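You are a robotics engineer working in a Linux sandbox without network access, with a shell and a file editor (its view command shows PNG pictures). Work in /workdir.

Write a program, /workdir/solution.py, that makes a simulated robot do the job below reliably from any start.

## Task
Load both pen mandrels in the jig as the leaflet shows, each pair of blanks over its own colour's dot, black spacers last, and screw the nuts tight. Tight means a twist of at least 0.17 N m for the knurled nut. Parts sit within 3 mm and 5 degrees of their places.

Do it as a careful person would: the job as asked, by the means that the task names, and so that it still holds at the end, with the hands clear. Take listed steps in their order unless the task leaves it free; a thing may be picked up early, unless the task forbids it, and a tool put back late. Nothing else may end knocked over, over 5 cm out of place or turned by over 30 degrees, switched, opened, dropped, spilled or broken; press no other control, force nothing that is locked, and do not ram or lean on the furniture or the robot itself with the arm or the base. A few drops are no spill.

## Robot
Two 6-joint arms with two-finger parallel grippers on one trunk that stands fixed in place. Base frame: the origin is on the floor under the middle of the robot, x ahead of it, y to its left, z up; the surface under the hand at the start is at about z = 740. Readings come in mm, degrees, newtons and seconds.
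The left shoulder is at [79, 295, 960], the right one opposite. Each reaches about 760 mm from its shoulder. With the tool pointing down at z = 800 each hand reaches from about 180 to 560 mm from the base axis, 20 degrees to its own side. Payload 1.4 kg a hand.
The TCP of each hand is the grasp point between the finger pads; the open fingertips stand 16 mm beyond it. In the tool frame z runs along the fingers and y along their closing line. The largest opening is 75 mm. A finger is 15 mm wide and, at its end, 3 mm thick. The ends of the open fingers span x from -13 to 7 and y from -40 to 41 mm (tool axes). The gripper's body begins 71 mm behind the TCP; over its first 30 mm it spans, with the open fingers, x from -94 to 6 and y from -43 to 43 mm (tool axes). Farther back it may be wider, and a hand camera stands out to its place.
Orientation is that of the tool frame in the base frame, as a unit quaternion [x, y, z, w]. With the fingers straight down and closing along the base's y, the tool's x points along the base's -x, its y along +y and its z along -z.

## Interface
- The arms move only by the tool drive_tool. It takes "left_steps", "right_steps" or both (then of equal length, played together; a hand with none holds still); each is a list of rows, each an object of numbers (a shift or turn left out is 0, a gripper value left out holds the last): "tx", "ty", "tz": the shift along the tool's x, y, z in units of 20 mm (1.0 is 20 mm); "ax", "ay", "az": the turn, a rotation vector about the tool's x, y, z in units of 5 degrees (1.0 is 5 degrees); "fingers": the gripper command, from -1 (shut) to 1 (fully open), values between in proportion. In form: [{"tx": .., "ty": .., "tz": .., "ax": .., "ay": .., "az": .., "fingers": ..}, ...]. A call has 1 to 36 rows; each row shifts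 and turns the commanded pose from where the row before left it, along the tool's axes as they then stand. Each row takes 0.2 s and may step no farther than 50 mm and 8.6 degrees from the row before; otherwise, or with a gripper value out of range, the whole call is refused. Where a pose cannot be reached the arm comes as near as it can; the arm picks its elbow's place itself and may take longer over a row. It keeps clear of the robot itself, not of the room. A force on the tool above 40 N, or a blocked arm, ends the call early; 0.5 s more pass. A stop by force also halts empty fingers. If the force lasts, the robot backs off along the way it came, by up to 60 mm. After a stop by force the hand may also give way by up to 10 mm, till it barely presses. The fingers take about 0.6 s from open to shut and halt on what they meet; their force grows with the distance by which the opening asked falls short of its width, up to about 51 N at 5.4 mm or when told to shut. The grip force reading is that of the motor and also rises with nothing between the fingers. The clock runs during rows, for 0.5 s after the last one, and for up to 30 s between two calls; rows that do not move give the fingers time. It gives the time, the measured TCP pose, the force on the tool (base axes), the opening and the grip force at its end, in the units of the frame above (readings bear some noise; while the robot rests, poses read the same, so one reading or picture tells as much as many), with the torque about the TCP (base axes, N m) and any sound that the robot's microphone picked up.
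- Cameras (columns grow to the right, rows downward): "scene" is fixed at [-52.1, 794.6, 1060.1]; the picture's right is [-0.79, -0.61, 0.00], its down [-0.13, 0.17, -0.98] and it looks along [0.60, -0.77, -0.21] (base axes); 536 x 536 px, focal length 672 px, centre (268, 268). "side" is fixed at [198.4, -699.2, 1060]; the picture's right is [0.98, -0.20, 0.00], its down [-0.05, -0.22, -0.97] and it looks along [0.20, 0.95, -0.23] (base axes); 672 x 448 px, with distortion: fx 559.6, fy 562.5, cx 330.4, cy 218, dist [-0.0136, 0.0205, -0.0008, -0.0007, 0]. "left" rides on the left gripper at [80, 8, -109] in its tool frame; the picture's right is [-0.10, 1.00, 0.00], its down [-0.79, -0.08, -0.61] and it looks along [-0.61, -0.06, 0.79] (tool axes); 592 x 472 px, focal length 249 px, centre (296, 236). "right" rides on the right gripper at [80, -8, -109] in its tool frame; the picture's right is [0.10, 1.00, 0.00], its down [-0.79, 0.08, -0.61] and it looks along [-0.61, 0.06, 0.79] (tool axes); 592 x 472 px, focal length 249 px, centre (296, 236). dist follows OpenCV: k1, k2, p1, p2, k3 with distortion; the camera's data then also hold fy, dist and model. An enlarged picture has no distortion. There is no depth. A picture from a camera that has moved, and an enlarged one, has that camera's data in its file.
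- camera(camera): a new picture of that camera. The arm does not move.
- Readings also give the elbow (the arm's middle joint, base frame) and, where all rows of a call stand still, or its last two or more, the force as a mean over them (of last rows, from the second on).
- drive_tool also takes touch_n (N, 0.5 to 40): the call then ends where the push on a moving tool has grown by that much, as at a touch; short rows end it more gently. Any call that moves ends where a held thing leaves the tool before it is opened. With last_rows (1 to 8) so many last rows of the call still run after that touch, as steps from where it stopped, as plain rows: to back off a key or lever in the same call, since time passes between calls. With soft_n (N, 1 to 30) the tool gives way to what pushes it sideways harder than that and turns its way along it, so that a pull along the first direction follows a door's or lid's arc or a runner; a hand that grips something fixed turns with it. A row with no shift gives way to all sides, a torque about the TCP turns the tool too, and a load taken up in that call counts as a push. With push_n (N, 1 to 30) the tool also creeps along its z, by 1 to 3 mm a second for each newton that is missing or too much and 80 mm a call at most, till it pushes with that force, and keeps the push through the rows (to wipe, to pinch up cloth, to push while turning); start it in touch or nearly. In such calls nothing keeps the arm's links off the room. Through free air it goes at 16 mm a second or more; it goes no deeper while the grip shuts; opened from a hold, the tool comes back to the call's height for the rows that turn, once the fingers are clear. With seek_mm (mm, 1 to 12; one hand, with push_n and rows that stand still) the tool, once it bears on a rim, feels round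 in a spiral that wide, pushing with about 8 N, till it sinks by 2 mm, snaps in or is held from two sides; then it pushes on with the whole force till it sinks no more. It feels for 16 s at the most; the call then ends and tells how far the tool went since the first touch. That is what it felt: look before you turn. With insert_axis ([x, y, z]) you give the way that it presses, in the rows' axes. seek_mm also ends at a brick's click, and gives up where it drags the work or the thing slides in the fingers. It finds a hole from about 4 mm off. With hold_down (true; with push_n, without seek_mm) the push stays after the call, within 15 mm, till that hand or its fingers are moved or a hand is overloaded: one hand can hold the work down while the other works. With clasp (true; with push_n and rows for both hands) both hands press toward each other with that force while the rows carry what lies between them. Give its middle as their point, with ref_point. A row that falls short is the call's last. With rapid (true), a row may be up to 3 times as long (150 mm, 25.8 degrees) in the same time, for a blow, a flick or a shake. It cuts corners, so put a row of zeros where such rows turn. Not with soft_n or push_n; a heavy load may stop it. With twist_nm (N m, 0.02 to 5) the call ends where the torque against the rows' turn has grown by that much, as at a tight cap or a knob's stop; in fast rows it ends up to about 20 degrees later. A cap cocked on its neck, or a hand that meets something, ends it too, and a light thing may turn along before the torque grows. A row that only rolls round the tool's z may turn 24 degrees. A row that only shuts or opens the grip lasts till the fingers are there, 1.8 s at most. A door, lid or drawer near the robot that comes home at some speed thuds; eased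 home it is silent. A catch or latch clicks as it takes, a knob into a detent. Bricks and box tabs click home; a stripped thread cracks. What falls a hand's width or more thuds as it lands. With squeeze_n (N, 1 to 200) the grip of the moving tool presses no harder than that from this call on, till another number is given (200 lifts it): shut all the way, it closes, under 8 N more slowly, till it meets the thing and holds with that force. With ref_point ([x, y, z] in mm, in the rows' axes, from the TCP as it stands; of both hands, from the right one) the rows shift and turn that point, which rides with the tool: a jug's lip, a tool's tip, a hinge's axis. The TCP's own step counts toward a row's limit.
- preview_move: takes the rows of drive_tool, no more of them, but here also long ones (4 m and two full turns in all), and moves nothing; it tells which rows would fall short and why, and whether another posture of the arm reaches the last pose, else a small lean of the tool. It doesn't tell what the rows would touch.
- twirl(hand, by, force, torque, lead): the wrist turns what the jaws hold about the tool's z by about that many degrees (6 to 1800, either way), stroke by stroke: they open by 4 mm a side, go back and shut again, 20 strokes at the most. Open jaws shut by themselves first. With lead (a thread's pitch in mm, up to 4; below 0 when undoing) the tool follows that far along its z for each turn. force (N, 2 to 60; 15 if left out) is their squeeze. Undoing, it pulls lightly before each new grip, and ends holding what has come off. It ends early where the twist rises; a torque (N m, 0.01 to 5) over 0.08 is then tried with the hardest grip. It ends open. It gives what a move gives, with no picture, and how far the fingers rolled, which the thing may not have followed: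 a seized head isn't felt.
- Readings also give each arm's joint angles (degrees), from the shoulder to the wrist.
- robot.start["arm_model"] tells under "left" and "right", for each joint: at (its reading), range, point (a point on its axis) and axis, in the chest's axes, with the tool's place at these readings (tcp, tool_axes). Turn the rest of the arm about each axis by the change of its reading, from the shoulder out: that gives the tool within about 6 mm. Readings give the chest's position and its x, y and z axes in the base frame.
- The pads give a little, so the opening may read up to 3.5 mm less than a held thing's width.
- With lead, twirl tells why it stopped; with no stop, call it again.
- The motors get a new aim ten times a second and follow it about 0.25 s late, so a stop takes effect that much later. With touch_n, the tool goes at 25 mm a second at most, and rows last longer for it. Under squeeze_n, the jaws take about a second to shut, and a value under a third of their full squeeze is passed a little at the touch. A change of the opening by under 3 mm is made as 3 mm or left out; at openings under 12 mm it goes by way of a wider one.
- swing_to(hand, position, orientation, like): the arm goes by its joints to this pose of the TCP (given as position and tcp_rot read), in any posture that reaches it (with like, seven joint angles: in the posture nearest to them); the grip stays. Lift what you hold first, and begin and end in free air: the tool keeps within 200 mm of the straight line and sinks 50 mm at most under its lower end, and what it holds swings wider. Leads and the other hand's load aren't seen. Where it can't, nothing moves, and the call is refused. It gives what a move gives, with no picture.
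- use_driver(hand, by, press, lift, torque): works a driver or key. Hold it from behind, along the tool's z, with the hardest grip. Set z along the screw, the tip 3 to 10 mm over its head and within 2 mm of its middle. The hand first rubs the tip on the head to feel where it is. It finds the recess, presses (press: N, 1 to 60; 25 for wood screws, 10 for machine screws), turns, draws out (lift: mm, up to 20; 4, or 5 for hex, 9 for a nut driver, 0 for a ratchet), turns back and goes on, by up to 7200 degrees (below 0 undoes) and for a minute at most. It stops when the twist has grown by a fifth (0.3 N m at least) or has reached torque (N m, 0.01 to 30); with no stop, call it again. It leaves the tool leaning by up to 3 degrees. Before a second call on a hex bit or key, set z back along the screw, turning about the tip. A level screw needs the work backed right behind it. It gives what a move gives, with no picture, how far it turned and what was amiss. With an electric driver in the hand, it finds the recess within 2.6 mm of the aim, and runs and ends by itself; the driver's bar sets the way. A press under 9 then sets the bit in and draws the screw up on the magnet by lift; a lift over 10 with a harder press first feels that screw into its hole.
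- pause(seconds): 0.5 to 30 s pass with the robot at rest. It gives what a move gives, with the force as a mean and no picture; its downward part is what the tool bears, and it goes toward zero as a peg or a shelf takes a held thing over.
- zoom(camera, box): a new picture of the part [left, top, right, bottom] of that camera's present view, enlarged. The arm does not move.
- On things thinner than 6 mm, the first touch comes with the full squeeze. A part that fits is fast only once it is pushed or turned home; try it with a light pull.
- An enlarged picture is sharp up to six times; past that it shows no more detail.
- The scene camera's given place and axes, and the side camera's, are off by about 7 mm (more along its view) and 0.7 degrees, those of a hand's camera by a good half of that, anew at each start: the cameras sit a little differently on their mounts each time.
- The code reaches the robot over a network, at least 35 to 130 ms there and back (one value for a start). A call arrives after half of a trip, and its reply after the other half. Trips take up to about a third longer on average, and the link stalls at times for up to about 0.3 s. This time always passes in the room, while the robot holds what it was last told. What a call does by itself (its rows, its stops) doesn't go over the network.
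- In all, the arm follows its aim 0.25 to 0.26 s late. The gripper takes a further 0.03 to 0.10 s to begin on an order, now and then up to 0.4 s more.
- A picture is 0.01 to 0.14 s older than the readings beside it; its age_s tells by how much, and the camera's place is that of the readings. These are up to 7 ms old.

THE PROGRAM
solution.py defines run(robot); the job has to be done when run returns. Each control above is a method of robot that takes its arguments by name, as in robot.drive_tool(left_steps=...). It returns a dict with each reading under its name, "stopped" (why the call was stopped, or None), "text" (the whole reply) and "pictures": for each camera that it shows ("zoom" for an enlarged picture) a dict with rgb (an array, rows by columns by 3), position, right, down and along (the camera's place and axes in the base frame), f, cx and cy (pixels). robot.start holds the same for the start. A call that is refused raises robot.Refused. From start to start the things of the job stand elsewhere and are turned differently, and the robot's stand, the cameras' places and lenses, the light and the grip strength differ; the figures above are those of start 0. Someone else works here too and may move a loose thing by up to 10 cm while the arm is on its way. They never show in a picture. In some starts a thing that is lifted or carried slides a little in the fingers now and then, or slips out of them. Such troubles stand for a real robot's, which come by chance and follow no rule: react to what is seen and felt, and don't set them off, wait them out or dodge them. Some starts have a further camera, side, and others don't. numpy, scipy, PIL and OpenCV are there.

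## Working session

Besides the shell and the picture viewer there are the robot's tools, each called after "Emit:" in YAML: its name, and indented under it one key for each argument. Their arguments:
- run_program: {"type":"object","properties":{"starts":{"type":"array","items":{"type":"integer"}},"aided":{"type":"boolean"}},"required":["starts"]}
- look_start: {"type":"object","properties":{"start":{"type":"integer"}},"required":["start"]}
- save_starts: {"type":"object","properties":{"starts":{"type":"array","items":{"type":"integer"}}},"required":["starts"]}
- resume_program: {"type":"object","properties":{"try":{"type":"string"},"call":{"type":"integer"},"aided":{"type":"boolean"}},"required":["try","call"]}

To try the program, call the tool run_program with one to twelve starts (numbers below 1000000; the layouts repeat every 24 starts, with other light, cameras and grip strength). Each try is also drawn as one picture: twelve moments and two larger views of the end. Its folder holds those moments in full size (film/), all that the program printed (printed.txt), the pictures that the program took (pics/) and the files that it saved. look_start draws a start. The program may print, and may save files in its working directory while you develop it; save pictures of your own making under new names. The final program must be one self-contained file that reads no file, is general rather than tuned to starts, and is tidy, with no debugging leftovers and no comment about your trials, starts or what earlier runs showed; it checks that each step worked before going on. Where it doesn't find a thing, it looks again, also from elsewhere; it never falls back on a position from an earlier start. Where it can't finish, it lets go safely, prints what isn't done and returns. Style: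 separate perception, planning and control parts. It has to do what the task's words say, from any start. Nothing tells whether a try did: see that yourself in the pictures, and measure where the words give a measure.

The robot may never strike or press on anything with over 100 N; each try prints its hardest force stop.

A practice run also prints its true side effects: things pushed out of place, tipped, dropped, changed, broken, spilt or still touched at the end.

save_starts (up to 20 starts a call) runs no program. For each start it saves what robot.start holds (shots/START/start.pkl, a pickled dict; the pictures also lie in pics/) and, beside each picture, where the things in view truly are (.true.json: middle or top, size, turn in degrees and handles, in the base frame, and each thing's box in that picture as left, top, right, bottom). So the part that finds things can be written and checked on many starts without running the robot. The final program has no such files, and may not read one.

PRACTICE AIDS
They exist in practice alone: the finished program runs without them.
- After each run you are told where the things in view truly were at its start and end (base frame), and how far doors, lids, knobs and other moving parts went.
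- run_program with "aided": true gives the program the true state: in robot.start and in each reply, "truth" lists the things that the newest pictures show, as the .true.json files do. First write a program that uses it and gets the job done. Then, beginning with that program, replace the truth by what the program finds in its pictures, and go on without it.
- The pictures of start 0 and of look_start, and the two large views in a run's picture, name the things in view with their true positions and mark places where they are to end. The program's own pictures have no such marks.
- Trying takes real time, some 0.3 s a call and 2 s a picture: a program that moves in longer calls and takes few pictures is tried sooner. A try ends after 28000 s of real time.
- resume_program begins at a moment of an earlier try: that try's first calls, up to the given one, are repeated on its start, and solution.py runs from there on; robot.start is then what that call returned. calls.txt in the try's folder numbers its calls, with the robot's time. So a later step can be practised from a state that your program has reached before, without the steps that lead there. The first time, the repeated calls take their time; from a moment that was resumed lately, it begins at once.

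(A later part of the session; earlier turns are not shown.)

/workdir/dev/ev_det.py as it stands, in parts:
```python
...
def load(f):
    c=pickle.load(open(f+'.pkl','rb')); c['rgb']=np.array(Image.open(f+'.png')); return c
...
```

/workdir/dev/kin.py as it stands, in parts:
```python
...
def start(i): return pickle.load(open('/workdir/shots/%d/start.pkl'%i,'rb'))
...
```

```bash
cd /workdir; cat src/b_perception.py
```

```text
# ======================================================================================
# Perception
# ======================================================================================

def sample(image, pixels):
    """The image's values at any array of pixel places; zero outside of it."""
    flat = pixels.reshape(-1, 2).astype(np.float32)
    count = len(flat)
    width = max(1, min(count, 4096))
    padded = np.zeros((count + -count % width, 2), np.float32)
    padded[:count] = flat
    values = cv2.remap(image, padded.reshape(-1, width, 2), None, cv2.INTER_LINEAR)
    return values.reshape(len(padded), -1)[:count].reshape(pixels.shape[:-1] + image.shape[2:])


class Edges:
    """Strength and direction of the colour edges in an image."""

    def __init__(self, rgb):
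        self.colour = cv2.GaussianBlur(np.log(rgb.astype(np.float32) + 20), (0, 0), 1.0)
        across = cv2.Sobel(self.colour, -1, 1, 0, scale=1 / 8)
        down = cv2.Sobel(self.colour, -1, 0, 1, scale=1 / 8)
        add = np.ones((1, 3), np.float32)
        xx, yy, xy = (cv2.transform(p, add) for p in (across * across, down * down, across * down))
        self.tensor = np.dstack([xx, yy, xy])
        self.noise = float(max(6 * np.median((xx + yy)[::5, ::5]), 2e-4))
        self.direction = np.dstack([xx - yy, 2 * xy]) / (xx + yy + self.noise)[..., None]

    def agreement(self, pixels, normals):
        """Near 1 where an edge runs across the normal, near 0 on plain or jumbled ground."""
        seen, x, y = sample(self.direction, pixels), normals[..., 0], normals[..., 1]
        return seen[..., 0] * (x * x - y * y) + seen[..., 1] * 2 * x * y

    def nearest(self, pixels, normals, reach):
        """How far along each normal the next edge lies, and how clear it is."""
        steps = np.arange(-reach, reach + 0.01, 0.5)
        tensor = sample(self.tensor, pixels[:, None] + normals[:, None] * steps[:, None])
        x, y = normals[:, :1], normals[:, 1:]
        slope = np.sqrt(np.maximum(0, tensor[..., 0] * x * x + tensor[..., 1] * y * y
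                                   + 2 * tensor[..., 2] * x * y))
        peaks = np.zeros_like(slope)
        inner = slope[:, 1:-1]
        peaks[:, 1:-1] = inner * ((inner >= slope[:, :-2]) & (inner > slope[:, 2:]))
        merit = peaks / (peaks + 2 * self.noise ** 0.5) * np.exp(-0.85 * (steps / reach) ** 2)
        best, rows = np.clip(merit.argmax(1), 1, len(steps) - 2), np.arange(len(pixels))
        a, b, c = (slope[rows, best + k] for k in (-1, 0, 1))
        between = np.clip(0.5 * (a - c) / np.minimum(a - 2 * b + c, -1e-9), -1, 1)
        power = peaks[rows, best] ** 2
        return steps[best] + 0.5 * between, power / (power + self.noise)


class View:
    """A picture with the pose of its camera; `mask` is set where the hand hides the scene."""

    def __init__(self, picture):
        self.rgb = np.asarray(picture["rgb"])
        self.focal = picture["f"]
        self.centre = np.array([picture["cx"], picture["cy"]]) - 0.5
        self.size = np.array(self.rgb.shape[1::-1])
        self.eye = np.array(picture["position"], float)
        self.axes = turned(turn_of(np.c_[picture["right"], picture["down"], picture["along"]]))
        self.mask = None

    @cached_property
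    def edges(self):
        return Edges(self.rgb)

    def forget(self):
        self.__dict__.pop("edges", None)

    def depth(self, points):
        return (points - self.eye) @ self.axes[:, 2]

    def project(self, points):
        local = (points - self.eye) @ self.axes
        return self.centre + self.focal * local[..., :2] / np.maximum(local[..., 2:], 1.0)

    def ray(self, pixels):
        slope = (np.asarray(pixels, float) - self.centre) / self.focal
        return np.concatenate([slope, np.ones_like(slope[..., :1])], -1) @ self.axes.T

    def at_height(self, pixels, height):
        ray = self.ray(pixels)
        return self.eye + ray * (height - self.eye[2]) / np.minimum(ray[..., 2:], -1e-3)

    def open_at(self, pixels):
        inside = ((pixels > 2) & (pixels < self.size - 3)).all(-1)
        return inside if self.mask is None else inside & (sample(self.mask, pixels) == 0)

    def shows(self, points):
        return self.open_at(self.project(points)) & (self.depth(points) > 20)

    def trace(self, points, tangents):
        """Pixels and normals of a contour."""
        pixels = self.project(points)
        along = unit(self.project(points + 0.05 * tangents) - pixels)
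        return pixels, np.stack([-along[..., 1], along[..., 0]], -1)


# ---- Contours: points with tangents in a thing's own axes, as seen from an eye ---------

def arc(radius, height, count, middle=0.0, half=180.0, centre=(0.0, 0.0)):
    angle = np.radians(middle + half * (2 * (np.arange(count) + 0.5) / count - 1))
    cos, sin = np.cos(angle), np.sin(angle)
    return np.c_[centre[0] + radius * cos, centre[1] + radius * sin, np.full(count, height),
                 -sin, cos, np.zeros(count)]


def line(start, end, count):
    start, way = np.array(start, float), np.subtract(end, start)
    share = (np.arange(count)[:, None] + 0.5) / count
    return np.c_[start + way * share, np.tile(unit(way), (count, 1))]


def flanks(radius, low, high, eye, count):
    """The two lines that bound a cylinder."""
    half = np.arccos(min(1.0, radius / np.hypot(*eye[:2])))
    angles = np.arctan2(eye[1], eye[0]) + np.array([-half, half])
    return [line([x, y, low], [x, y, high], count)
            for x, y in zip(radius * np.cos(angles), radius * np.sin(angles))]


def polygon(flat, sides, centre=(0.0, 0.0)):
    """Corners of a regular polygon that has a side facing along y."""
    angle = np.pi / 2 + (np.arange(sides) + 0.5) * 2 * np.pi / sides
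    return centre + np.c_[np.cos(angle), np.sin(angle)] * flat / np.cos(np.pi / sides)


def prism(corners, low, high, eye, count, upright, rounding=0.0):
    """The visible rims and the bounding edges of a prism."""
    following = np.roll(corners, -1, 0)
    way = following - corners
    facing = (eye[0] - corners[:, 0]) * way[:, 1] - (eye[1] - corners[:, 1]) * way[:, 0] > 0
    lines = []
    for i, (a, b) in enumerate(zip(corners, following)):
        lines += [line([*a, z], [*b, z], count)
                  for z, exposed in ((high, eye[2] > high), (low, eye[2] < low))
                  if exposed or facing[i]]
        if facing[i] != facing[i - 1]:
            a = a - rounding * unit(a)
            lines.append(line([*a, low], [*a, high], upright))
    return lines


def part_contour(kind, eye, detail):
    radius, height = PARTS[kind]
    toward = bearing(eye)
    if kind in BLANKS:
        lines = prism(polygon(radius, 4), 0.1, height - 0.1, eye, 4 * detail, 9 * detail, 0.4)
    else:
        half = np.degrees(np.arccos(min(1.0, radius / np.hypot(*eye[:2]))))
        lines = flanks(radius, 0.5, height - 0.5, eye, 4 * detail)
        for z, exposed in ((height - 0.15, eye[2] > height), (0.15, eye[2] < 0)):
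            lines.append(arc(radius - 0.15, z, 20 * detail) if exposed
                         else arc(radius - 0.15, z, 10 * detail, toward, half))
    for z, inward, exposed in ((height, -1.0, eye[2] > height), (0.0, 1.0, eye[2] < 0)):
        if exposed and detail == 1:
            lines.append(arc((BORE + BORE_MOUTH) / 2, z + inward / 2, 8))
        elif exposed:
            lines += [arc(BORE_MOUTH, z, 6 * detail), arc(BORE, z + inward, 3 * detail, toward + 180, 80)]
    return lines


def jig_contour(eye, detail):
    x, y = JIG_HALF
    z = JIG_HEIGHT - 0.8
    lines = [line([s * x, 4 - y, z], [s * x, y - 4, z], 12 * detail) for s in (-1, 1)]
    for side in (-1, 1):
        lines.append(line([4 - x, side * y, z], [x - 4, side * y, z], 6 * detail))
        lines.append(arc(DOT_RADIUS, JIG_HEIGHT, 12 * detail, centre=(-DOT_OFFSET, side * SOCKET_OFFSET)))
        corners = polygon(SOCKET_MOUTH, 6, np.array([0, side * SOCKET_OFFSET]))
        lines += [line([*a, JIG_HEIGHT], [*b, JIG_HEIGHT], 2 * detail)
                  for a, b in zip(corners, np.roll(corners, -1, 0))]
    return lines


def contour(body, eye, detail=1):
    """Points and tangents, in the base frame, of the edges that a body shows to an eye."""
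    eye = body.local(eye)
    if body.kind == "jig":
        lines = jig_contour(eye, detail)
    elif body.kind == "mandrel":
        lines = flanks(ROD_RADIUS, COLLAR_TOP + 3, MANDREL - THREAD, eye, 12 * detail)
    else:
        lines = part_contour(body.kind, eye, detail)
    lines = np.vstack(lines)
    return body.point(lines[:, :3]), lines[:, 3:] @ body.axes.T


# ---- Matching contours with pictures ---------------------------------------------------

def match(body, view, detail=1, least=0.6):
    """How well the picture shows the body's contour; None if too little of it is in view."""
    points, tangents = contour(body, view.eye, detail)
    shown = view.shows(points)
    if shown.mean() < least:
        return None
    return float(view.edges.agreement(*view.trace(points, tangents))[shown].mean())


def fit(body, views, spread, reaches=(4, 3, 2, 2), detail=2, outline=contour):
    """Move a body so that its contour lies on the edges in the views.

    spread tells how far the pose may be off: three shifts and three turns about its middle.
    """
    spread = np.maximum(np.array(spread, float), 1e-4)
    moved = np.zeros(6)
    for reach in reaches:
        slopes, gaps, weights = [np.zeros((0, 6))], [[]], [[]]
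        for view in views:
            points, tangents = outline(body, view.eye, detail)
            shown = view.shows(points)
            if shown.sum() < 6:
                continue
            points = points[shown]
            pixels, normals = view.trace(points, tangents[shown])
            gap, weight = view.edges.nearest(pixels, normals, reach)
            local = (points - view.eye) @ view.axes
            inward = -(normals * local[:, :2]).sum(1) / local[:, 2]
            shift = (np.c_[normals, inward] * view.focal / local[:, 2:]) @ view.axes.T
            slopes.append(np.c_[shift, np.radians(np.cross(points - body.middle, shift))])
            gaps.append(gap)
            weights.append(weight)
        slope, gap, weight = np.vstack(slopes), np.concatenate(gaps), np.concatenate(weights)
        step = np.zeros(6)
        for scale in (reach, reach / 2, reach / 3, reach / 3):
            trust = 0.3 * weight / (1 + ((gap - slope @ step) / scale) ** 2)
            step = np.linalg.solve((slope.T * trust) @ slope + np.diag(spread ** -2.0),
                                   (slope.T * trust) @ gap - moved / spread ** 2)
        moved += step
        axes = turned(step[3:]) @ body.axes
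        body = replace(body, at=body.middle + step[:3] - axes[:, 2] * body.height / 2, axes=axes)
    return body


def slide(body, view, radius, scales=(1.0,), yaws=(0.0,), step=1.0):
    """Search round the body's place in one view; scales move it along the line of sight."""
    steps = np.arange(-radius, radius + 0.01, step)
    shifts = np.stack(np.meshgrid(steps, steps), -1).reshape(-1, 2).astype(np.float32)
    middle = view.project(body.middle)
    best = replace(body, score=-1.0)
    for yaw in yaws:
        trial = replace(body, axes=yawed(yaw) @ body.axes)
        pixels, normals = view.trace(*contour(trial, view.eye))
        for scale in scales:
            tried = (middle + (pixels - middle) * scale).astype(np.float32) + shifts[:, None]
            scores = view.edges.agreement(tried, normals.astype(np.float32)).mean(1)
            k = scores.argmax()
            if scores[k] > best.score:
                place = view.eye + view.ray(middle + shifts[k]) * view.depth(body.middle) / scale
                best = replace(trial, at=place - (body.middle - body.at), score=float(scores[k]))
    return best


# ---- Colours ---------------------------------------------------------------------------

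def tint(colour):
    """Brightness, yellowness and purpleness of a colour given as logarithms over the table's."""
    red, green, blue = np.moveaxis(colour, -1, 0)
    return (red + green + blue) / 3, (red + green) / 2 - blue, (red + blue) / 2 - green


def table_colour(view):
    """The commonest pale, plain colour in the view."""
    colour = view.edges.colour[::6, ::6].reshape(-1, 3)
    light, yellow, purple = tint(colour)
    plain = np.linalg.norm(view.edges.direction[::6, ::6], axis=-1).ravel() < 0.3
    pale = plain & (light > np.percentile(light, 90) - 0.45) & (yellow < 0.4) & (np.abs(purple) < 0.15)
    return np.median(colour[pale] if pale.sum() > 20 else colour, 0)


def colour_of(body, view):
    """The tint of a part against the table round it."""
    radius, height = PARTS[body.kind]
    toward = bearing(body.local(view.eye))
    inside = np.vstack([arc((radius + BORE_MOUTH) / 2, height, 10)]
                       + [arc(radius * 0.9, height * z, 5, toward, 55) for z in (0.3, 0.5, 0.7)])
    pixels = view.project(body.point(inside[:, :3]))
    shown = view.open_at(pixels)
    own = np.median(sample(view.edges.colour, pixels[shown] if shown.any() else pixels), 0)
    table = table_colour(view)
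    rim = view.project(body.at + np.vstack([arc(radius + gap, 0, 16)[:, :3] for gap in (5, 11)]))
    around = sample(view.edges.colour, rim)
    light, yellow, purple = tint(around - table)
    bare = (light > -0.6) & (np.abs(yellow) < 0.17) & (np.abs(purple) < 0.08)
    return (*tint(own - (np.median(around[bare], 0) if bare.sum() > 5 else table)), bare.mean())


def kinds_for(light, yellow, purple):
    if yellow > 0.38 and purple < 0.05:
        return ("brass", "nut", "yellow")
    if purple > 0.17 and yellow < 0.2:
        return ("purple",)
    if abs(purple) < 0.14 and -0.25 < yellow < 0.33:
        return ("spacer",) if light < -0.8 else ("steel",)
    return ()


# ---- Finding the loose parts -----------------------------------------------------------

def ring_kernel(radius):
    """Weights that sum up the edge directions round a circle."""
    half = int(radius + 2)
    x, y = np.meshgrid(*[np.arange(-half, half + 1.0)] * 2)
    band = np.maximum(0, 1 - np.abs(np.hypot(x, y) - radius) / 1.2)
    angle = 2 * np.arctan2(y, x)
    return [(band * wave(angle) / band.sum()).astype(np.float32) for wave in (np.cos, np.sin)]


def round_marks(view, height, cell=0.8, range_=520.0):
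    """Pixels where a bore or a small round face may lie on a level plane."""
    border = np.stack(np.meshgrid(*[np.linspace(0, n, 24) for n in view.size]), -1).reshape(-1, 2)
    ground = view.at_height(border, height)
    ground = ground[level_distance(ground, view.eye) < range_]
    if len(ground) < 20:
        return np.zeros((0, 2))
    xs, ys = (np.arange(ground[:, k].min() - 10, ground[:, k].max() + 10, cell) for k in (0, 1))
    corner = np.array([xs[0], ys[0], height]) - view.eye
    lens = np.array([[view.focal, 0, view.centre[0]], [0, view.focal, view.centre[1]], [0, 0, 1]])
    warp = lens @ view.axes.T @ np.c_[[cell, 0, 0], [0, cell, 0], corner]
    plan = cv2.warpPerspective(cv2.GaussianBlur(view.rgb, (0, 0), 0.6), warp, (len(xs), len(ys)),
                               flags=cv2.INTER_LINEAR | cv2.WARP_INVERSE_MAP,
                               borderMode=cv2.BORDER_REPLICATE)
    colour = np.log(plan.astype(np.float32) + 20)
    across, down = (cv2.Sobel(colour, -1, *order, scale=1 / 8) for order in ((1, 0), (0, 1)))
    add = np.ones((1, 3), np.float32)
    xx, yy, xy = (cv2.transform(p, add) for p in (across * across, down * down, across * down))
    total = xx + yy + view.edges.noise * 1.5
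    cos, sin = (xx - yy) / total, 2 * xy / total

    def rings(*radii):
        return np.max([cv2.filter2D(cos, -1, a) + cv2.filter2D(sin, -1, b)
                       for a, b in (ring_kernel(r / cell) for r in radii)], 0)

    bore, rim = rings(3.4, 4.4), rings(6.3, 7.5)
    merit = np.maximum(np.maximum(bore, rim), 0.65 * (bore + rim))
    rows, columns = np.nonzero((merit > 0.5) & (merit == cv2.dilate(merit, np.ones((11, 11)))))
    order = np.argsort(-merit[rows, columns])[:70]
    places = np.c_[xs[columns], ys[rows], np.full(len(rows), height)][order]
    return view.project(places[view.shows(places) & (level_distance(places, view.eye) < range_)])


def settle(body, view, slack=0.1):
    """Fit a part in one view, letting its distance vary by the share slack, and rate it."""
    distance = np.linalg.norm(body.middle - view.eye)
    spread = [slack * distance] * 3 + [0, 0, 20 if body.kind in BLANKS else 0]
    detail = 1 if view.focal / distance < 3 else 2
    body = fit(body, [view], spread, (3, 2, 2), detail)
    body.score = match(body, view, 1, 0.75) or 0.0
    *colour, bare = colour_of(body, view)
    if body.kind not in kinds_for(*colour) or bare < 0.3:
        body.score = 0.0
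    return body


def find_parts(view, least=0.6):
    """The parts that stand on the table in this view."""
    table, found = table_colour(view), []
    for pixel in round_marks(view, TABLE + 12):
        face = view.project(view.at_height(pixel, TABLE + 12) + arc(5.8, 0, 12)[:, :3])
        light, yellow, purple = tint(np.median(sample(view.edges.colour, face), 0) - table)
        kinds = kinds_for(light, yellow, purple)
        if light > 0.1:                                  # a face that mirrors a lamp
            kinds = ("steel", "brass", "nut")
        tried = []
        for kind in kinds:
            height = PARTS[kind][1]
            body = Body(kind, view.at_height(pixel, TABLE + height) - height * UP)
            yaws = np.arange(0, 90, 10) if kind in BLANKS else (0,)
            body = slide(body, view, 2, (0.92, 1.0, 1.08), yaws)
            if body.score > least - 0.25:
                tried.append(settle(body, view))
        found += sorted(tried, key=lambda b: -b.score)[:1]
    kept = []
    for body in sorted(found, key=lambda b: -b.score):
        pixel = view.project(body.middle)
        place = view.at_height(pixel, TABLE + body.height / 2)
        scale = view.depth(place) / view.depth(body.middle)
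        body.at = place - UP * body.height / 2
        if body.score > least and 0.8 < scale < 1.25 and all(
                level_distance(body.at, other.at) > 12 for other in kept):
            kept.append(body)
    return kept
```

```bash
cd /workdir; cat dev/kin.py dev/base.py dev/ds.py dev/mont.py dev/last.sh
```

```text
import numpy as np, pickle, glob, json
from scipy.spatial.transform import Rotation as Rot
from scipy.optimize import least_squares
def rodr(a,t):
    x,y,z=a; K=np.array([[0,-z,y],[z,0,-x],[-y,x,0]]); return np.eye(3)+np.sin(t)*K+(1-np.cos(t))*K@K
IDX=[0,1,3,4,5,6]
class Arm:
    def __init__(s,m):
        s.at=np.array(m['at'])[IDX]; s.rng=np.array(m['range'])[IDX]; s.pt=np.array(m['point'])[IDX]+[0,0,960]
        s.ax=np.array(m['axis'])[IDX]; s.ax/=np.linalg.norm(s.ax,axis=1)[:,None]
        s.tcp=np.array(m['tcp'])+[0,0,960]; s.R=np.array(m['tool_axes']).T
    def fk(s,q,full=False):
        R=np.eye(3);t=np.zeros(3);P=[];A=[]
        for i in range(6):
            P.append(R@s.pt[i]+t);A.append(R@s.ax[i])
            Ri=rodr(s.ax[i],np.radians(q[i]-s.at[i])); t=R@(s.pt[i]-Ri@s.pt[i])+t; R=R@Ri
        if full: return R@s.tcp+t,R@s.R,np.array(P),np.array(A)
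        return R@s.tcp+t,R@s.R
    def ik(s,p,R,q0=None,margin=1.0):
        q=np.array(s.at if q0 is None else q0,float)
        for it in range(60):
            pp,RR,P,A=s.fk(q,True)
            e=np.r_[p-pp,200*Rot.from_matrix(R@RR.T).as_rotvec()]
            if np.abs(e).max()<0.05: return q,0
            J=np.vstack([np.cross(A,pp-P).T,200*A.T])*np.pi/180
            dq=np.linalg.solve(J.T@J+0.01*np.eye(6),J.T@e); dq*=min(1,20/np.abs(dq).max())
            q=np.clip(q+dq,s.rng[:,0]+margin,s.rng[:,1]-margin); q[2]=max(q[2],16)
        return q,np.linalg.norm(e)
def toolR(az,tilt):
    a,t=np.radians([az,tilt]); z=np.array([np.cos(a)*np.sin(t),np.sin(a)*np.sin(t),-np.cos(t)]); y=np.array([-np.sin(a),np.cos(a),0]); return np.c_[np.cross(y,z),y,z]
def start(i): return pickle.load(open('/workdir/shots/%d/start.pkl'%i,'rb'))
def things(i):
    th={}
    for f in glob.glob('/workdir/shots/%d/pics/*.true.json'%i):
        for t in json.load(open(f))['things']: th[(t['name'],tuple(t['centre']))]=t
    return list(th.values())
import numpy as np, pickle, time
from PIL import Image
from scipy.spatial.transform import Rotation as Rot
np.set_printoptions(precision=2,suppress=True,linewidth=200)
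def toolR(az,tilt):
    a,t=np.radians([az,tilt]); z=np.array([np.cos(a)*np.sin(t),np.sin(a)*np.sin(t),-np.cos(t)]); y=np.array([-np.sin(a),np.cos(a),0]); return np.c_[np.cross(y,z),y,z]
def pose(r,h): return np.array(r[h+'_position']),Rot.from_quat(r[h+'_tcp_rot']).as_matrix()
def rows(p0,R0,p1,R1,step=25,ang=6,n=None,**kw):
    w=Rot.from_matrix(R0.T@R1).as_rotvec()
    n=n or max(1,int(np.ceil(max(np.linalg.norm(p1-p0)/step,np.degrees(np.linalg.norm(w))/ang))))
    out=[];R=R0;dR=Rot.from_rotvec(w/n).as_matrix()
    for i in range(n):
        t=R.T@(p1-p0)/n/20; a=np.degrees(w/n)/5
        out.append(dict(tx=float(t[0]),ty=float(t[1]),tz=float(t[2]),ax=float(a[0]),ay=float(a[1]),az=float(a[2]),**kw)); R=R@dR
    return out
def save(n,p):
    Image.fromarray(p['rgb']).save(n+'.png'); pickle.dump({k:v for k,v in p.items() if k!='rgb'},open(n+'.pkl','wb'))
def rodr(a,t):
    x,y,z=a; K=np.array([[0,-z,y],[z,0,-x],[-y,x,0]]); return np.eye(3)+np.sin(t)*K+(1-np.cos(t))*K@K
IDX=[0,1,3,4,5,6]
class Arm:
    def __init__(s,m):
        s.at=np.array(m['at'])[IDX]; s.rng=np.array(m['range'])[IDX]; s.pt=np.array(m['point'])[IDX]+[0,0,960]
        s.ax=np.array(m['axis'])[IDX]; s.ax/=np.linalg.norm(s.ax,axis=1)[:,None]
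        s.tcp=np.array(m['tcp'])+[0,0,960]; s.R=np.array(m['tool_axes']).T
    def fk(s,q,full=False):
        R=np.eye(3);t=np.zeros(3);P=[];A=[]
        for i in range(6):
            P.append(R@s.pt[i]+t);A.append(R@s.ax[i])
            Ri=rodr(s.ax[i],np.radians(q[i]-s.at[i])); t=R@(s.pt[i]-Ri@s.pt[i])+t; R=R@Ri
        if full: return R@s.tcp+t,R@s.R,np.array(P),np.array(A)
        return R@s.tcp+t,R@s.R
    def ik(s,p,R,q0=None,margin=1.0):
        q=np.array(s.at if q0 is None else q0,float)
        for it in range(60):
            pp,RR,P,A=s.fk(q,True)
            e=np.r_[p-pp,200*Rot.from_matrix(R@RR.T).as_rotvec()]
            if np.abs(e).max()<0.05: return q,0
            J=np.vstack([np.cross(A,pp-P).T,200*A.T])*np.pi/180
            dq=np.linalg.solve(J.T@J+0.01*np.eye(6),J.T@e); dq*=min(1,20/np.abs(dq).max())
            q=np.clip(q+dq,s.rng[:,0]+margin,s.rng[:,1]-margin); q[2]=max(q[2],16)
        return q,np.linalg.norm(e)
def jac(A,q):
    p,R,P,Ax=A.fk(q,True); return p,R,np.vstack([np.cross(Ax,p-P).T*np.pi/180,Ax.T])
DB=np.array([.4,.8,.9,1.1,.8,.8])
def proj(c,X):
    d=np.asarray(X,float)-c['position']; z=d@c['along']
    return np.stack([c['cx']+c['f']*(d@c['right'])/z,c['cy']+c['f']*(d@c['down'])/z],-1)
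class Hand:
    def __init__(s,robot,h):
        s.robot,s.h=robot,h; s.r=robot.start; s.A=Arm(s.r['arm_model'][h]); s.cmd=list(pose(s.r,h))
        p,R=s.cmd; c=s.r['pictures'][h]; s.cam=(R.T@(c['position']-p),R.T@np.c_[c['right'],c['down'],c['along']]); s.f=c['f']; s.n=0
    @property
    def q(s): return np.array(s.r[s.h+'_joint angles'])[IDX]
    @property
    def pose(s): return pose(s.r,s.h)
    def send(s,rs,**k):
        for i in range(0,len(rs),36):
            s.r=s.robot.drive_tool(**{s.h+'_steps':rs[i:i+36]},**k)
            if s.r['stopped']: print('STOP',s.r['stopped']); break
    def path(s,poses,wait=0,step=25,extra={},**k):
        rs=[]
        for p,R in poses: rs+=rows(*s.cmd,p,R,step=step,**extra); s.cmd=[p,R]
        s.send(rs+[{}]*wait,**k)
    def go(s,p,R,dither=False,wait=2):
        p=np.array(p,float); q,e=s.A.ik(p,R,s.q)
        if e>.1: print('unreach',p,e); return False
        ps=[(p,R)]
        if dither: ps+=[s.A.fk(q+(-1)**i*DB*a) for i,a in enumerate(np.linspace(2.25,.7,10))]+[(p,R)]
        s.path(ps,wait); return True
    def grip(s,mm,**k): s.send([{'fingers':max(-1,min(1,mm/37.5-1))}],**k)
    def view(s):
        p,R=s.pose; C=R@s.cam[1]; return dict(position=p+R@s.cam[0],right=C[:,0],down=C[:,1],along=C[:,2],f=s.f,cx=296,cy=236)
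    def shot(s,name,X=None,z=1,uv=None):
        if z==1: r=s.robot.camera(camera=s.h); p=r['pictures'][s.h]
        else:
            u,v=proj(s.view(),X) if uv is None else uv; w,h=296/z,236/z; u=np.clip(u,w,592-w); v=np.clip(v,h,472-h)
            r=s.robot.zoom(camera=s.h,box=[int(u-w),int(v-h),int(u-w)+int(2*w),int(v-h)+int(2*h)]); p=r['pictures']['zoom']
        p=dict(p,hand=s.h,q=s.q,pose=s.pose,truth=r.get('truth'),gap=s.r[s.h+'_finger_gap']); save(name,p); return p
GP=np.array([[x,y,z] for x,y,z in [(0,40,16),(0,-40,16),(6,68,-59),(6,-68,-59),(-80,68,-65),(-80,-68,-65),(-40,50,-25),(-40,-50,-25),(0,50,-25),(0,-50,-25),(-94,0,-80),(6,0,-80),(-43,0,-71),(80,0,-109),(40,0,-120),(-43,0,-130),(-43,0,-180),(-43,0,-240)]],float)
def clear(A,q,truth,m=45):
    p,R=A.fk(q); X=p+GP@R.T
    if X[:,2].min()<840: return False
    for t in truth:
        if 'mandrel' in t['name']:
            c=t['centre']; d=np.hypot(np.hypot(X[:,0]-c[0],X[:,1]-c[1]),np.maximum(0,X[:,2]-990))
            if d.min()<m: return False
    if np.hypot(X[:,0],X[:,1]).min()<200 or X[:,0].min()<150: return False
    return True
def jgo(H,q,wait=3):
    q0=H.A.ik(*H.cmd,H.q)[0]; n=int(np.abs(q-q0).max()/4)+1
    H.path([H.A.fk(q0+(q-q0)*(i+1)/n) for i in range(n)],wait,step=40)
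def jclear(H,q,truth):
    return all(clear(H.A,H.q+(q-H.q)*t,truth,45 if t>.2 else 25) for t in np.linspace(0.1,1,12))
import sys,glob; sys.path.insert(0,'/workdir/dev')
from per import *
from base import *
D=pickle.load(open('/workdir/dev/pnp.pkl','rb'))
def load(f):
    c=pickle.load(open(f+'.pkl','rb')); c['rgb']=np.array(Image.open(f+'.png')); return c
def tv(k,i):
    v=View(load('/workdir/runs/009_start%d/%s%02d_%d'%(*k,i))); v.C=D[k]['C']; v.R=D[k]['R']; return v
import sys,glob
from PIL import Image, ImageDraw
cols=int(sys.argv[1]); w=int(sys.argv[2]); fs=sys.argv[3:]
ims=[Image.open(f).convert('RGB') for f in fs]
ims=[i.resize((w,round(i.size[1]*w/i.size[0])),Image.LANCZOS) for i in ims]
h=max(i.size[1] for i in ims); n=(len(ims)+cols-1)//cols
m=Image.new('RGB',(w*cols,h*n))
for k,i in enumerate(ims):
    ImageDraw.Draw(i).text((3,3),fs[k].split('/')[-1],fill=(0,255,0)); m.paste(i,((k%cols)*w,(k//cols)*h))
m.save('/tmp/a.png')
#!/bin/bash
ls -d /workdir/runs/* | sort -V | tail -1
```

View /workdir/start0/pics/000_scene.png

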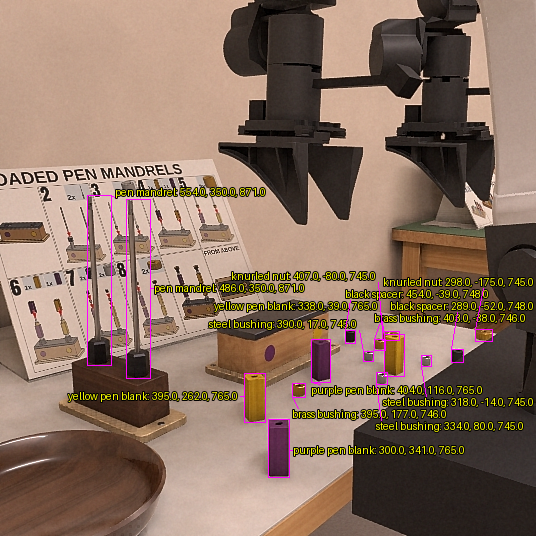

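```bash
cd /workdir; cat solution.py | tail -60; ls runs/008_start0 runs/009_start0 | head -80; cat dev/per.py | head -40; ls pics | head
```

```text
        for p,R in poses: rs+=rows(*s.cmd,p,R,step=step,**extra); s.cmd=[p,R]
        s.send(rs+[{}]*wait,**k)
    def go(s,p,R,dither=False,wait=2):
        p=np.array(p,float); q,e=s.A.ik(p,R,s.q)
        if e>.1: print('unreach',p,e); return False
        ps=[(p,R)]
        if dither: ps+=[s.A.fk(q+(-1)**i*DB*a) for i,a in enumerate(np.linspace(2.25,.7,10))]+[(p,R)]
        s.path(ps,wait); return True
    def grip(s,mm,**k): s.send([{'fingers':max(-1,min(1,mm/37.5-1))}],**k)
    def view(s):
        p,R=s.pose; C=R@s.cam[1]; return dict(position=p+R@s.cam[0],right=C[:,0],down=C[:,1],along=C[:,2],f=s.f,cx=296,cy=236)
    def shot(s,name,X=None,z=1,uv=None):
        if z==1: r=s.robot.camera(camera=s.h); p=r['pictures'][s.h]
        else:
            u,v=proj(s.view(),X) if uv is None else uv; w,h=296/z,236/z; u=np.clip(u,w,592-w); v=np.clip(v,h,472-h)
            r=s.robot.zoom(camera=s.h,box=[int(u-w),int(v-h),int(u-w)+int(2*w),int(v-h)+int(2*h)]); p=r['pictures']['zoom']
        p=dict(p,hand=s.h,q=s.q,pose=s.pose,truth=r.get('truth'),gap=s.r[s.h+'_finger_gap']); save(name,p); return p
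GP=np.array([[x,y,z] for x,y,z in [(0,40,16),(0,-40,16),(6,68,-59),(6,-68,-59),(-80,68,-65),(-80,-68,-65),(-40,50,-25),(-40,-50,-25),(0,50,-25),(0,-50,-25),(-94,0,-80),(6,0,-80),(-43,0,-71),(80,0,-109),(40,0,-120),(-43,0,-130),(-43,0,-180),(-43,0,-240)]],float)
def clear(A,q,truth,m=45):
    p,R=A.fk(q); X=p+GP@R.T
    if X[:,2].min()<840: return False
    for t in truth:
        if 'mandrel' in t['name']:
            c=t['centre']; d=np.hypot(np.hypot(X[:,0]-c[0],X[:,1]-c[1]),np.maximum(0,X[:,2]-990))
            if d.min()<m: return False
    if np.hypot(X[:,0],X[:,1]).min()<200 or X[:,0].min()<150: return False
    return True
def jgo(H,q,wait=3):
    q0=H.A.ik(*H.cmd,H.q)[0]; n=int(np.abs(q-q0).max()/4)+1
    H.path([H.A.fk(q0+(q-q0)*(i+1)/n) for i in range(n)],wait,step=40)
def jclear(H,q,truth):
    return all(clear(H.A,H.q+(q-H.q)*t,truth,45 if t>.2 else 25) for t in np.linspace(0.1,1,12))
def run(robot):
    L,R=Hand(robot,'left'),Hand(robot,'right'); truth=robot.start['truth']; rng=np.random.default_rng(1)
    P=np.array([t['centre'] for t in truth if 'mandrel' not in t['name']]); M=np.array([t['centre'] for t in truth if 'mandrel' in t['name']])
    def park(H):
        s=1 if H.h=='left' else -1
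        for z,y in ((1030,480),(1010,520)):
            q=H.A.ik(np.array([270,s*y,z]),toolR(s*40,15),H.q)[0]
            if jclear(H,q,truth): jgo(H,q); return
        print('no park')
    park(R)
    for H,s in ((L,1),(R,-1)):
        n=0
        for it in range(4000):
            a=rng.uniform(-60,15)*s+(-45 if M[0,1]<0 else 0); r=rng.uniform(280,560); p=np.array([60+r*np.cos(np.radians(a)),s*300+r*np.sin(np.radians(a)),rng.uniform(860,1040)])
            Rt=toolR(a+rng.uniform(-70,70),rng.uniform(0,50))
            if p[0]>M[:,0].mean()+20: continue
            C=Rt@H.cam[1]; c=dict(position=p+Rt@H.cam[0],right=C[:,0],down=C[:,1],along=C[:,2],f=H.f,cx=296,cy=236)
            uv=proj(c,P); ok=((P-c['position'])@c['along']>50)&(uv[:,0]>20)&(uv[:,0]<570)&(uv[:,1]>20)&(uv[:,1]<200)
            if ok.sum()<7: continue
            q,e=H.A.ik(p,Rt,None,5)
            if e>.1 or not jclear(H,q,truth): continue
            jgo(H,q)
            if H.r['stopped']: return
            H.shot('%s%02d_0'%(H.h,n))
            for k,u in enumerate((148,444)): H.shot('%s%02d_%d'%(H.h,n,k+1),uv=(u,118),z=2)
            n+=1
            if n==22: break
        print(H.h,n); park(H)
runs/008_start0:
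blank.pkl
blank.png
brass.pkl
brass.png
calls.txt
col2.pkl
col2.png
film
film.png
jig1.pkl
jig1.png
jig2.pkl
jig2.png
nut.pkl
nut.png
pics
printed.txt
side1.pkl
side1.png
side2.pkl
side2.png
side3.pkl
side3.png
solution.py
spacer.pkl
spacer.png
steel.pkl
steel.png
tip1.pkl
tip1.png
tip2.pkl
tip2.png
tip3.pkl
tip3.png

runs/009_start0:
calls.txt
film
film.png
left00_0.pkl
left00_0.png
left00_1.pkl
left00_1.png
left00_2.pkl
left00_2.png
left01_0.pkl
left01_0.png
left01_1.pkl
left01_1.png
left01_2.pkl
left01_2.png
left02_0.pkl
left02_0.png
left02_1.pkl
left02_1.png
left02_2.pkl
left02_2.png
left03_0.pkl
left03_0.png
left03_1.pkl
left03_1.png
left03_2.pkl
left03_2.png
left04_0.pkl
left04_0.png
left04_1.pkl
left04_1.png
left04_2.pkl
left04_2.png
left05_0.pkl
left05_0.png
left05_1.pkl
left05_1.png
left05_2.pkl
left05_2.png
left06_0.pkl
left06_0.png
left06_1.pkl
left06_1.png
import numpy as np, cv2
from scipy.spatial.transform import Rotation as Rot
from scipy.optimize import least_squares
TABLE=740.
SHAPE={'steel':(6.5,11),'brass':(8,12),'spacer':(7.5,16),'nut':(12.5,11),'yellow':(9.5,50),'purple':(9.5,50)}
def kind_of(n):
    for k in SHAPE:
        if k in n: return k
    return 'mandrel'
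class View:
    def __init__(s,p):
        s.rgb=p['rgb']; s.C=np.array(p['position'],float); s.R=np.c_[p['right'],p['down'],p['along']]; s.f=p['f']; s.c=np.array([p['cx'],p['cy']],float)-.5
        s.R=Rot.from_matrix(s.R).as_matrix()
        im=cv2.GaussianBlur(np.log(s.rgb.astype(np.float32)+25),(0,0),1.0)
        s.gx=cv2.Sobel(im,-1,1,0,scale=1/8); s.gy=cv2.Sobel(im,-1,0,1,scale=1/8)
        xx,yy,xy=(s.gx**2).sum(2),(s.gy**2).sum(2),(s.gx*s.gy).sum(2)
        s.T=np.dstack([xx,yy,xy]); s.g0=max(4*np.median(xx+yy),.012**2)*2
        s.O=np.dstack([xx-yy,2*xy])/(xx+yy+s.g0)[...,None]
    def proj(s,X):
        d=(X-s.C)@s.R; return s.c+s.f*d[...,:2]/d[...,2:]
    def ray(s,uv):
        uv=np.asarray(uv,float); return np.concatenate([(uv-s.c)/s.f,np.ones(uv.shape[:-1]+(1,))],-1)@s.R.T
    def hit(s,uv,z):
        d=s.ray(uv); return s.C+d*((z-s.C[2])/d[...,2:])
def sample(img,uv):
    sh=uv.shape[:-1]; m=uv.reshape(-1,2).astype(np.float32); n=len(m); w=min(n,4096); pad=-n%w
    m=np.r_[m,np.zeros((pad,2),np.float32)].reshape(-1,w,2)
    o=cv2.remap(img,m,None,cv2.INTER_LINEAR,borderMode=cv2.BORDER_CONSTANT)
    return o.reshape(n+pad,-1)[:n].reshape(sh+img.shape[2:])
def arc(r,z,a0,a1,n):
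    a=a0+(np.arange(n)+.5)/n*(a1-a0); return np.c_[r*np.cos(a),r*np.sin(a),np.full(n,z)],np.c_[-np.sin(a),np.cos(a),np.zeros(n)]
def seg(a,b,n):
    a,b=np.array(a,float),np.array(b,float); t=(np.arange(n)[:,None]+.5)/n; return a+(b-a)*t,np.tile((b-a)/np.linalg.norm(b-a),(n,1))
def outline(kind,eye,yaw=0):
    r,h=SHAPE[kind]; a=np.arctan2(eye[1],eye[0]); d=np.hypot(*eye[:2]); cs=[arc(3.5,h-.5,0,2*np.pi,10)]
    if h<20:
        w=np.arccos(min(1,r/d)); cs+=[arc(r-.1,h-.2,0,2*np.pi,24),arc(r-.1,.2,a-w,a+w,12)]
        for s in (-1,1): p=r*np.array([np.cos(a+s*w),np.sin(a+s*w)]); cs.append(seg([*p,0],[*p,h],4))
    else:
        an=yaw+np.pi/4+np.arange(5)*np.pi/2; P=np.c_[np.cos(an),np.sin(an)]*r*2**.5; vis=[(eye[:2]-P[i])@(P[i]+P[i+1])>0 for i in range(4)]
```

```bash
cd /workdir/runs/008_start0; python3 /workdir/dev/mont.py 3 520 side1.png side2.png side3.png col2.png tip1.png tip2.png jig1.png nut.png ../009_start0/left03_0.png
```

```text
(no output)
```

View /tmp/a.png

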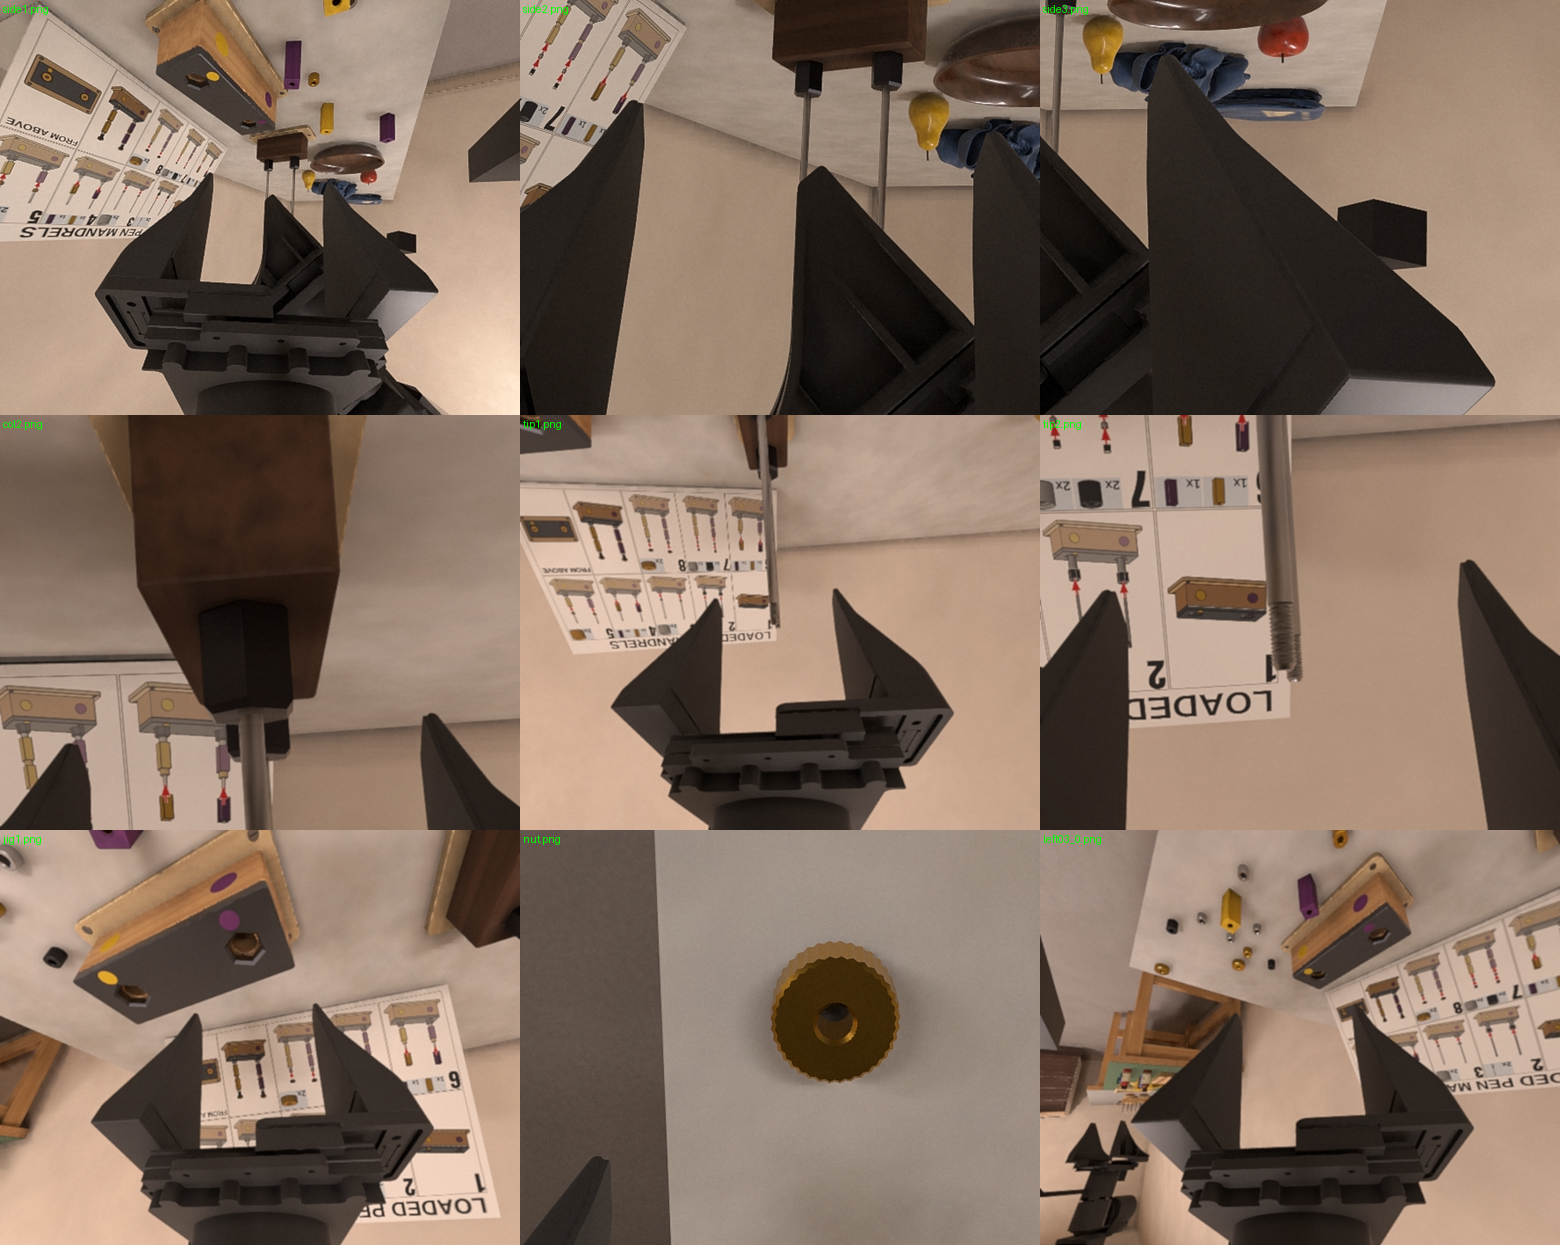

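```bash
cd /workdir; ls -t /tmp/*.py 2>/dev/null | head -20; python3 - <<'E'
import pickle,numpy as np
np.set_printoptions(precision=5,suppress=True,linewidth=200)
s=pickle.load(open('shots/3/start.pkl','rb'))
for k,v in s.items():
    if k not in('pictures','text','truth'): print(k,v)
for f in ('left03_0','left03_1','left03_2'):
    c=pickle.load(open('runs/009_start0/%s.pkl'%f,'rb')); print({k:v for k,v in c.items() if k not in('truth','pose')})
D=pickle.load(open('dev/pnp.pkl','rb')); k=list(D)[0]; print(k,D[k].keys())
E
```

```text
/tmp/r.py
/tmp/m.py
stopped None
time_s 0.0
left_position [290.7, 413.0, 980.6]
left_tcp_rot [-0.006, 1.0, -0.001, -0.01]
left_wrist_force [1.0, 0.4, 0.8]
left_torque [-0.02, -0.03, 0.01]
left_finger_gap 75.0
left_gripper_force 0.1
left_joint angles [-22.2, 6.5, 0.0, 97.8, 76.8, 90.4, -21.6]
left_elbow [106.0, 319.0, 1222.1]
right_position [323.6, -225.7, 1005.6]
right_tcp_rot [-0.004, 1.0, 0.005, 0.0]
right_wrist_force [-0.4, 0.4, 0.4]
right_torque [-0.02, 0.01, 0.01]
right_finger_gap 75.0
right_gripper_force 0.0
right_joint angles [13.4, 9.9, 0.0, 88.1, 82.0, 89.4, 12.9]
right_elbow [122.9, -285.1, 1219.9]
chest position [0.1, -0.0, 959.9]
chest axes [[1.0, 0.0, 0.0], [0.0, 1.0, 0.0], [0.0, 0.0, 1.0]]
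arm_model {'left': {'at': [-22.25, 6.46, 0.0, 97.85, 76.83, 90.37, -21.59], 'range': [[-148.0, 173.0], [-88.0, 118.0], [0.0, 0.0], [2.0, 175.0], [-88.0, 88.0], [2.0, 178.0], [-118.0, 118.0]], 'point': [[60.0, 300.0, -40.9], [78.5, 307.5, 0.0], [78.5, 307.5, 0.0], [106.0, 318.8, 262.3], [339.5, 414.3, 259.9], [374.7, 428.7, 185.1], [337.4, 413.7, 150.6]], 'axis': [[0.0, 0.0, -1.0], [-0.3786, 0.9256, 0.0], [0.0, 0.0, 0.0], [-0.3786, 0.9256, 0.0], [-0.3786, 0.9256, 0.0], [0.9254, 0.3785, -0.0199], [0.0208, 0.0016, 0.9998]], 'slides': [False, False, False, False, False, False, False], 'tcp': [290.7, 413.0, 20.6], 'tool_axes': [[-0.9997, -0.0115, 0.0209], [-0.0115, 0.9999, -0.0014], [-0.0208, -0.0016, -0.9998]]}, 'right': {'at': [13.38, 9.87, 0.0, 88.06, 81.98, 89.45, 12.91], 'range': [[-148.0, 173.0], [-88.0, 118.0], [0.0, 0.0], [2.0, 175.0], [-88.0, 88.0], [2.0, 178.0], [-118.0, 118.0]], 'point': [[60.0, -300.0, -40.9], [79.5, -295.3, 0.0], [79.5, -295.3, 0.0], [123.5, -284.9, 260.1], [367.6, -226.8, 285.7], [406.1, -217.7, 211.8], [367.7, -226.5, 176.4]], 'axis': [[0.0, 0.0, 1.0], [-0.2314, 0.9729, 0.0], [0.0, 0.0, 0.0], [-0.2314, 0.9729, 0.0], [-0.2314, 0.9729, 0.0], [-0.9729, -0.2314, -0.0016], [-0.0007, 0.0098, -1.0]], 'slides': [False, False, False, False, False, False, False], 'tcp': [323.6, -225.6, 45.5], 'tool_axes': [[-1.0, -0.0081, 0.0006], [-0.0081, 0.9999, 0.0098], [-0.0007, 0.0098, -1.0]]}}
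{'position': array([ 250.2,  250.5, 1015. ]), 'right': array([0.7709, 0.6351, 0.0487]), 'down': array([ 0.1491, -0.2542,  0.9556]), 'along': array([ 0.6193, -0.7293, -0.2907]), 'f': 249.4, 'cx': 296.0, 'cy': 236.0, 'age_s': 0.107, 'hand': 'left', 'q': array([ 23.9, -12.7, 121.4,  38.1,  77.1, -18.1]), 'gap': 74.9}
{'position': array([ 250.2,  250.5, 1015. ]), 'right': array([0.7708, 0.6352, 0.0487]), 'down': array([ 0.1492, -0.2542,  0.9556]), 'along': array([ 0.6194, -0.7293, -0.2907]), 'f': 498.9, 'cx': 592.0, 'cy': 472.0, 'age_s': 0.097, 'hand': 'left', 'q': array([ 23.9, -12.7, 121.4,  38.1,  77.1, -18.1]), 'gap': 74.9}
{'position': array([ 250.2,  250.5, 1015. ]), 'right': array([0.7708, 0.6352, 0.0487]), 'down': array([ 0.1492, -0.2542,  0.9555]), 'along': array([ 0.6193, -0.7293, -0.2908]), 'f': 498.9, 'cx': 0.0, 'cy': 472.0, 'age_s': 0.091, 'hand': 'left', 'q': array([ 23.9, -12.7, 121.4,  38.1,  77.1, -18.1]), 'gap': 74.9}
(0, 'left', 0) dict_keys(['C', 'R', 'C0', 'R0', 'q', 'pose', 'info', 'n', 'x', 'rms'])
```

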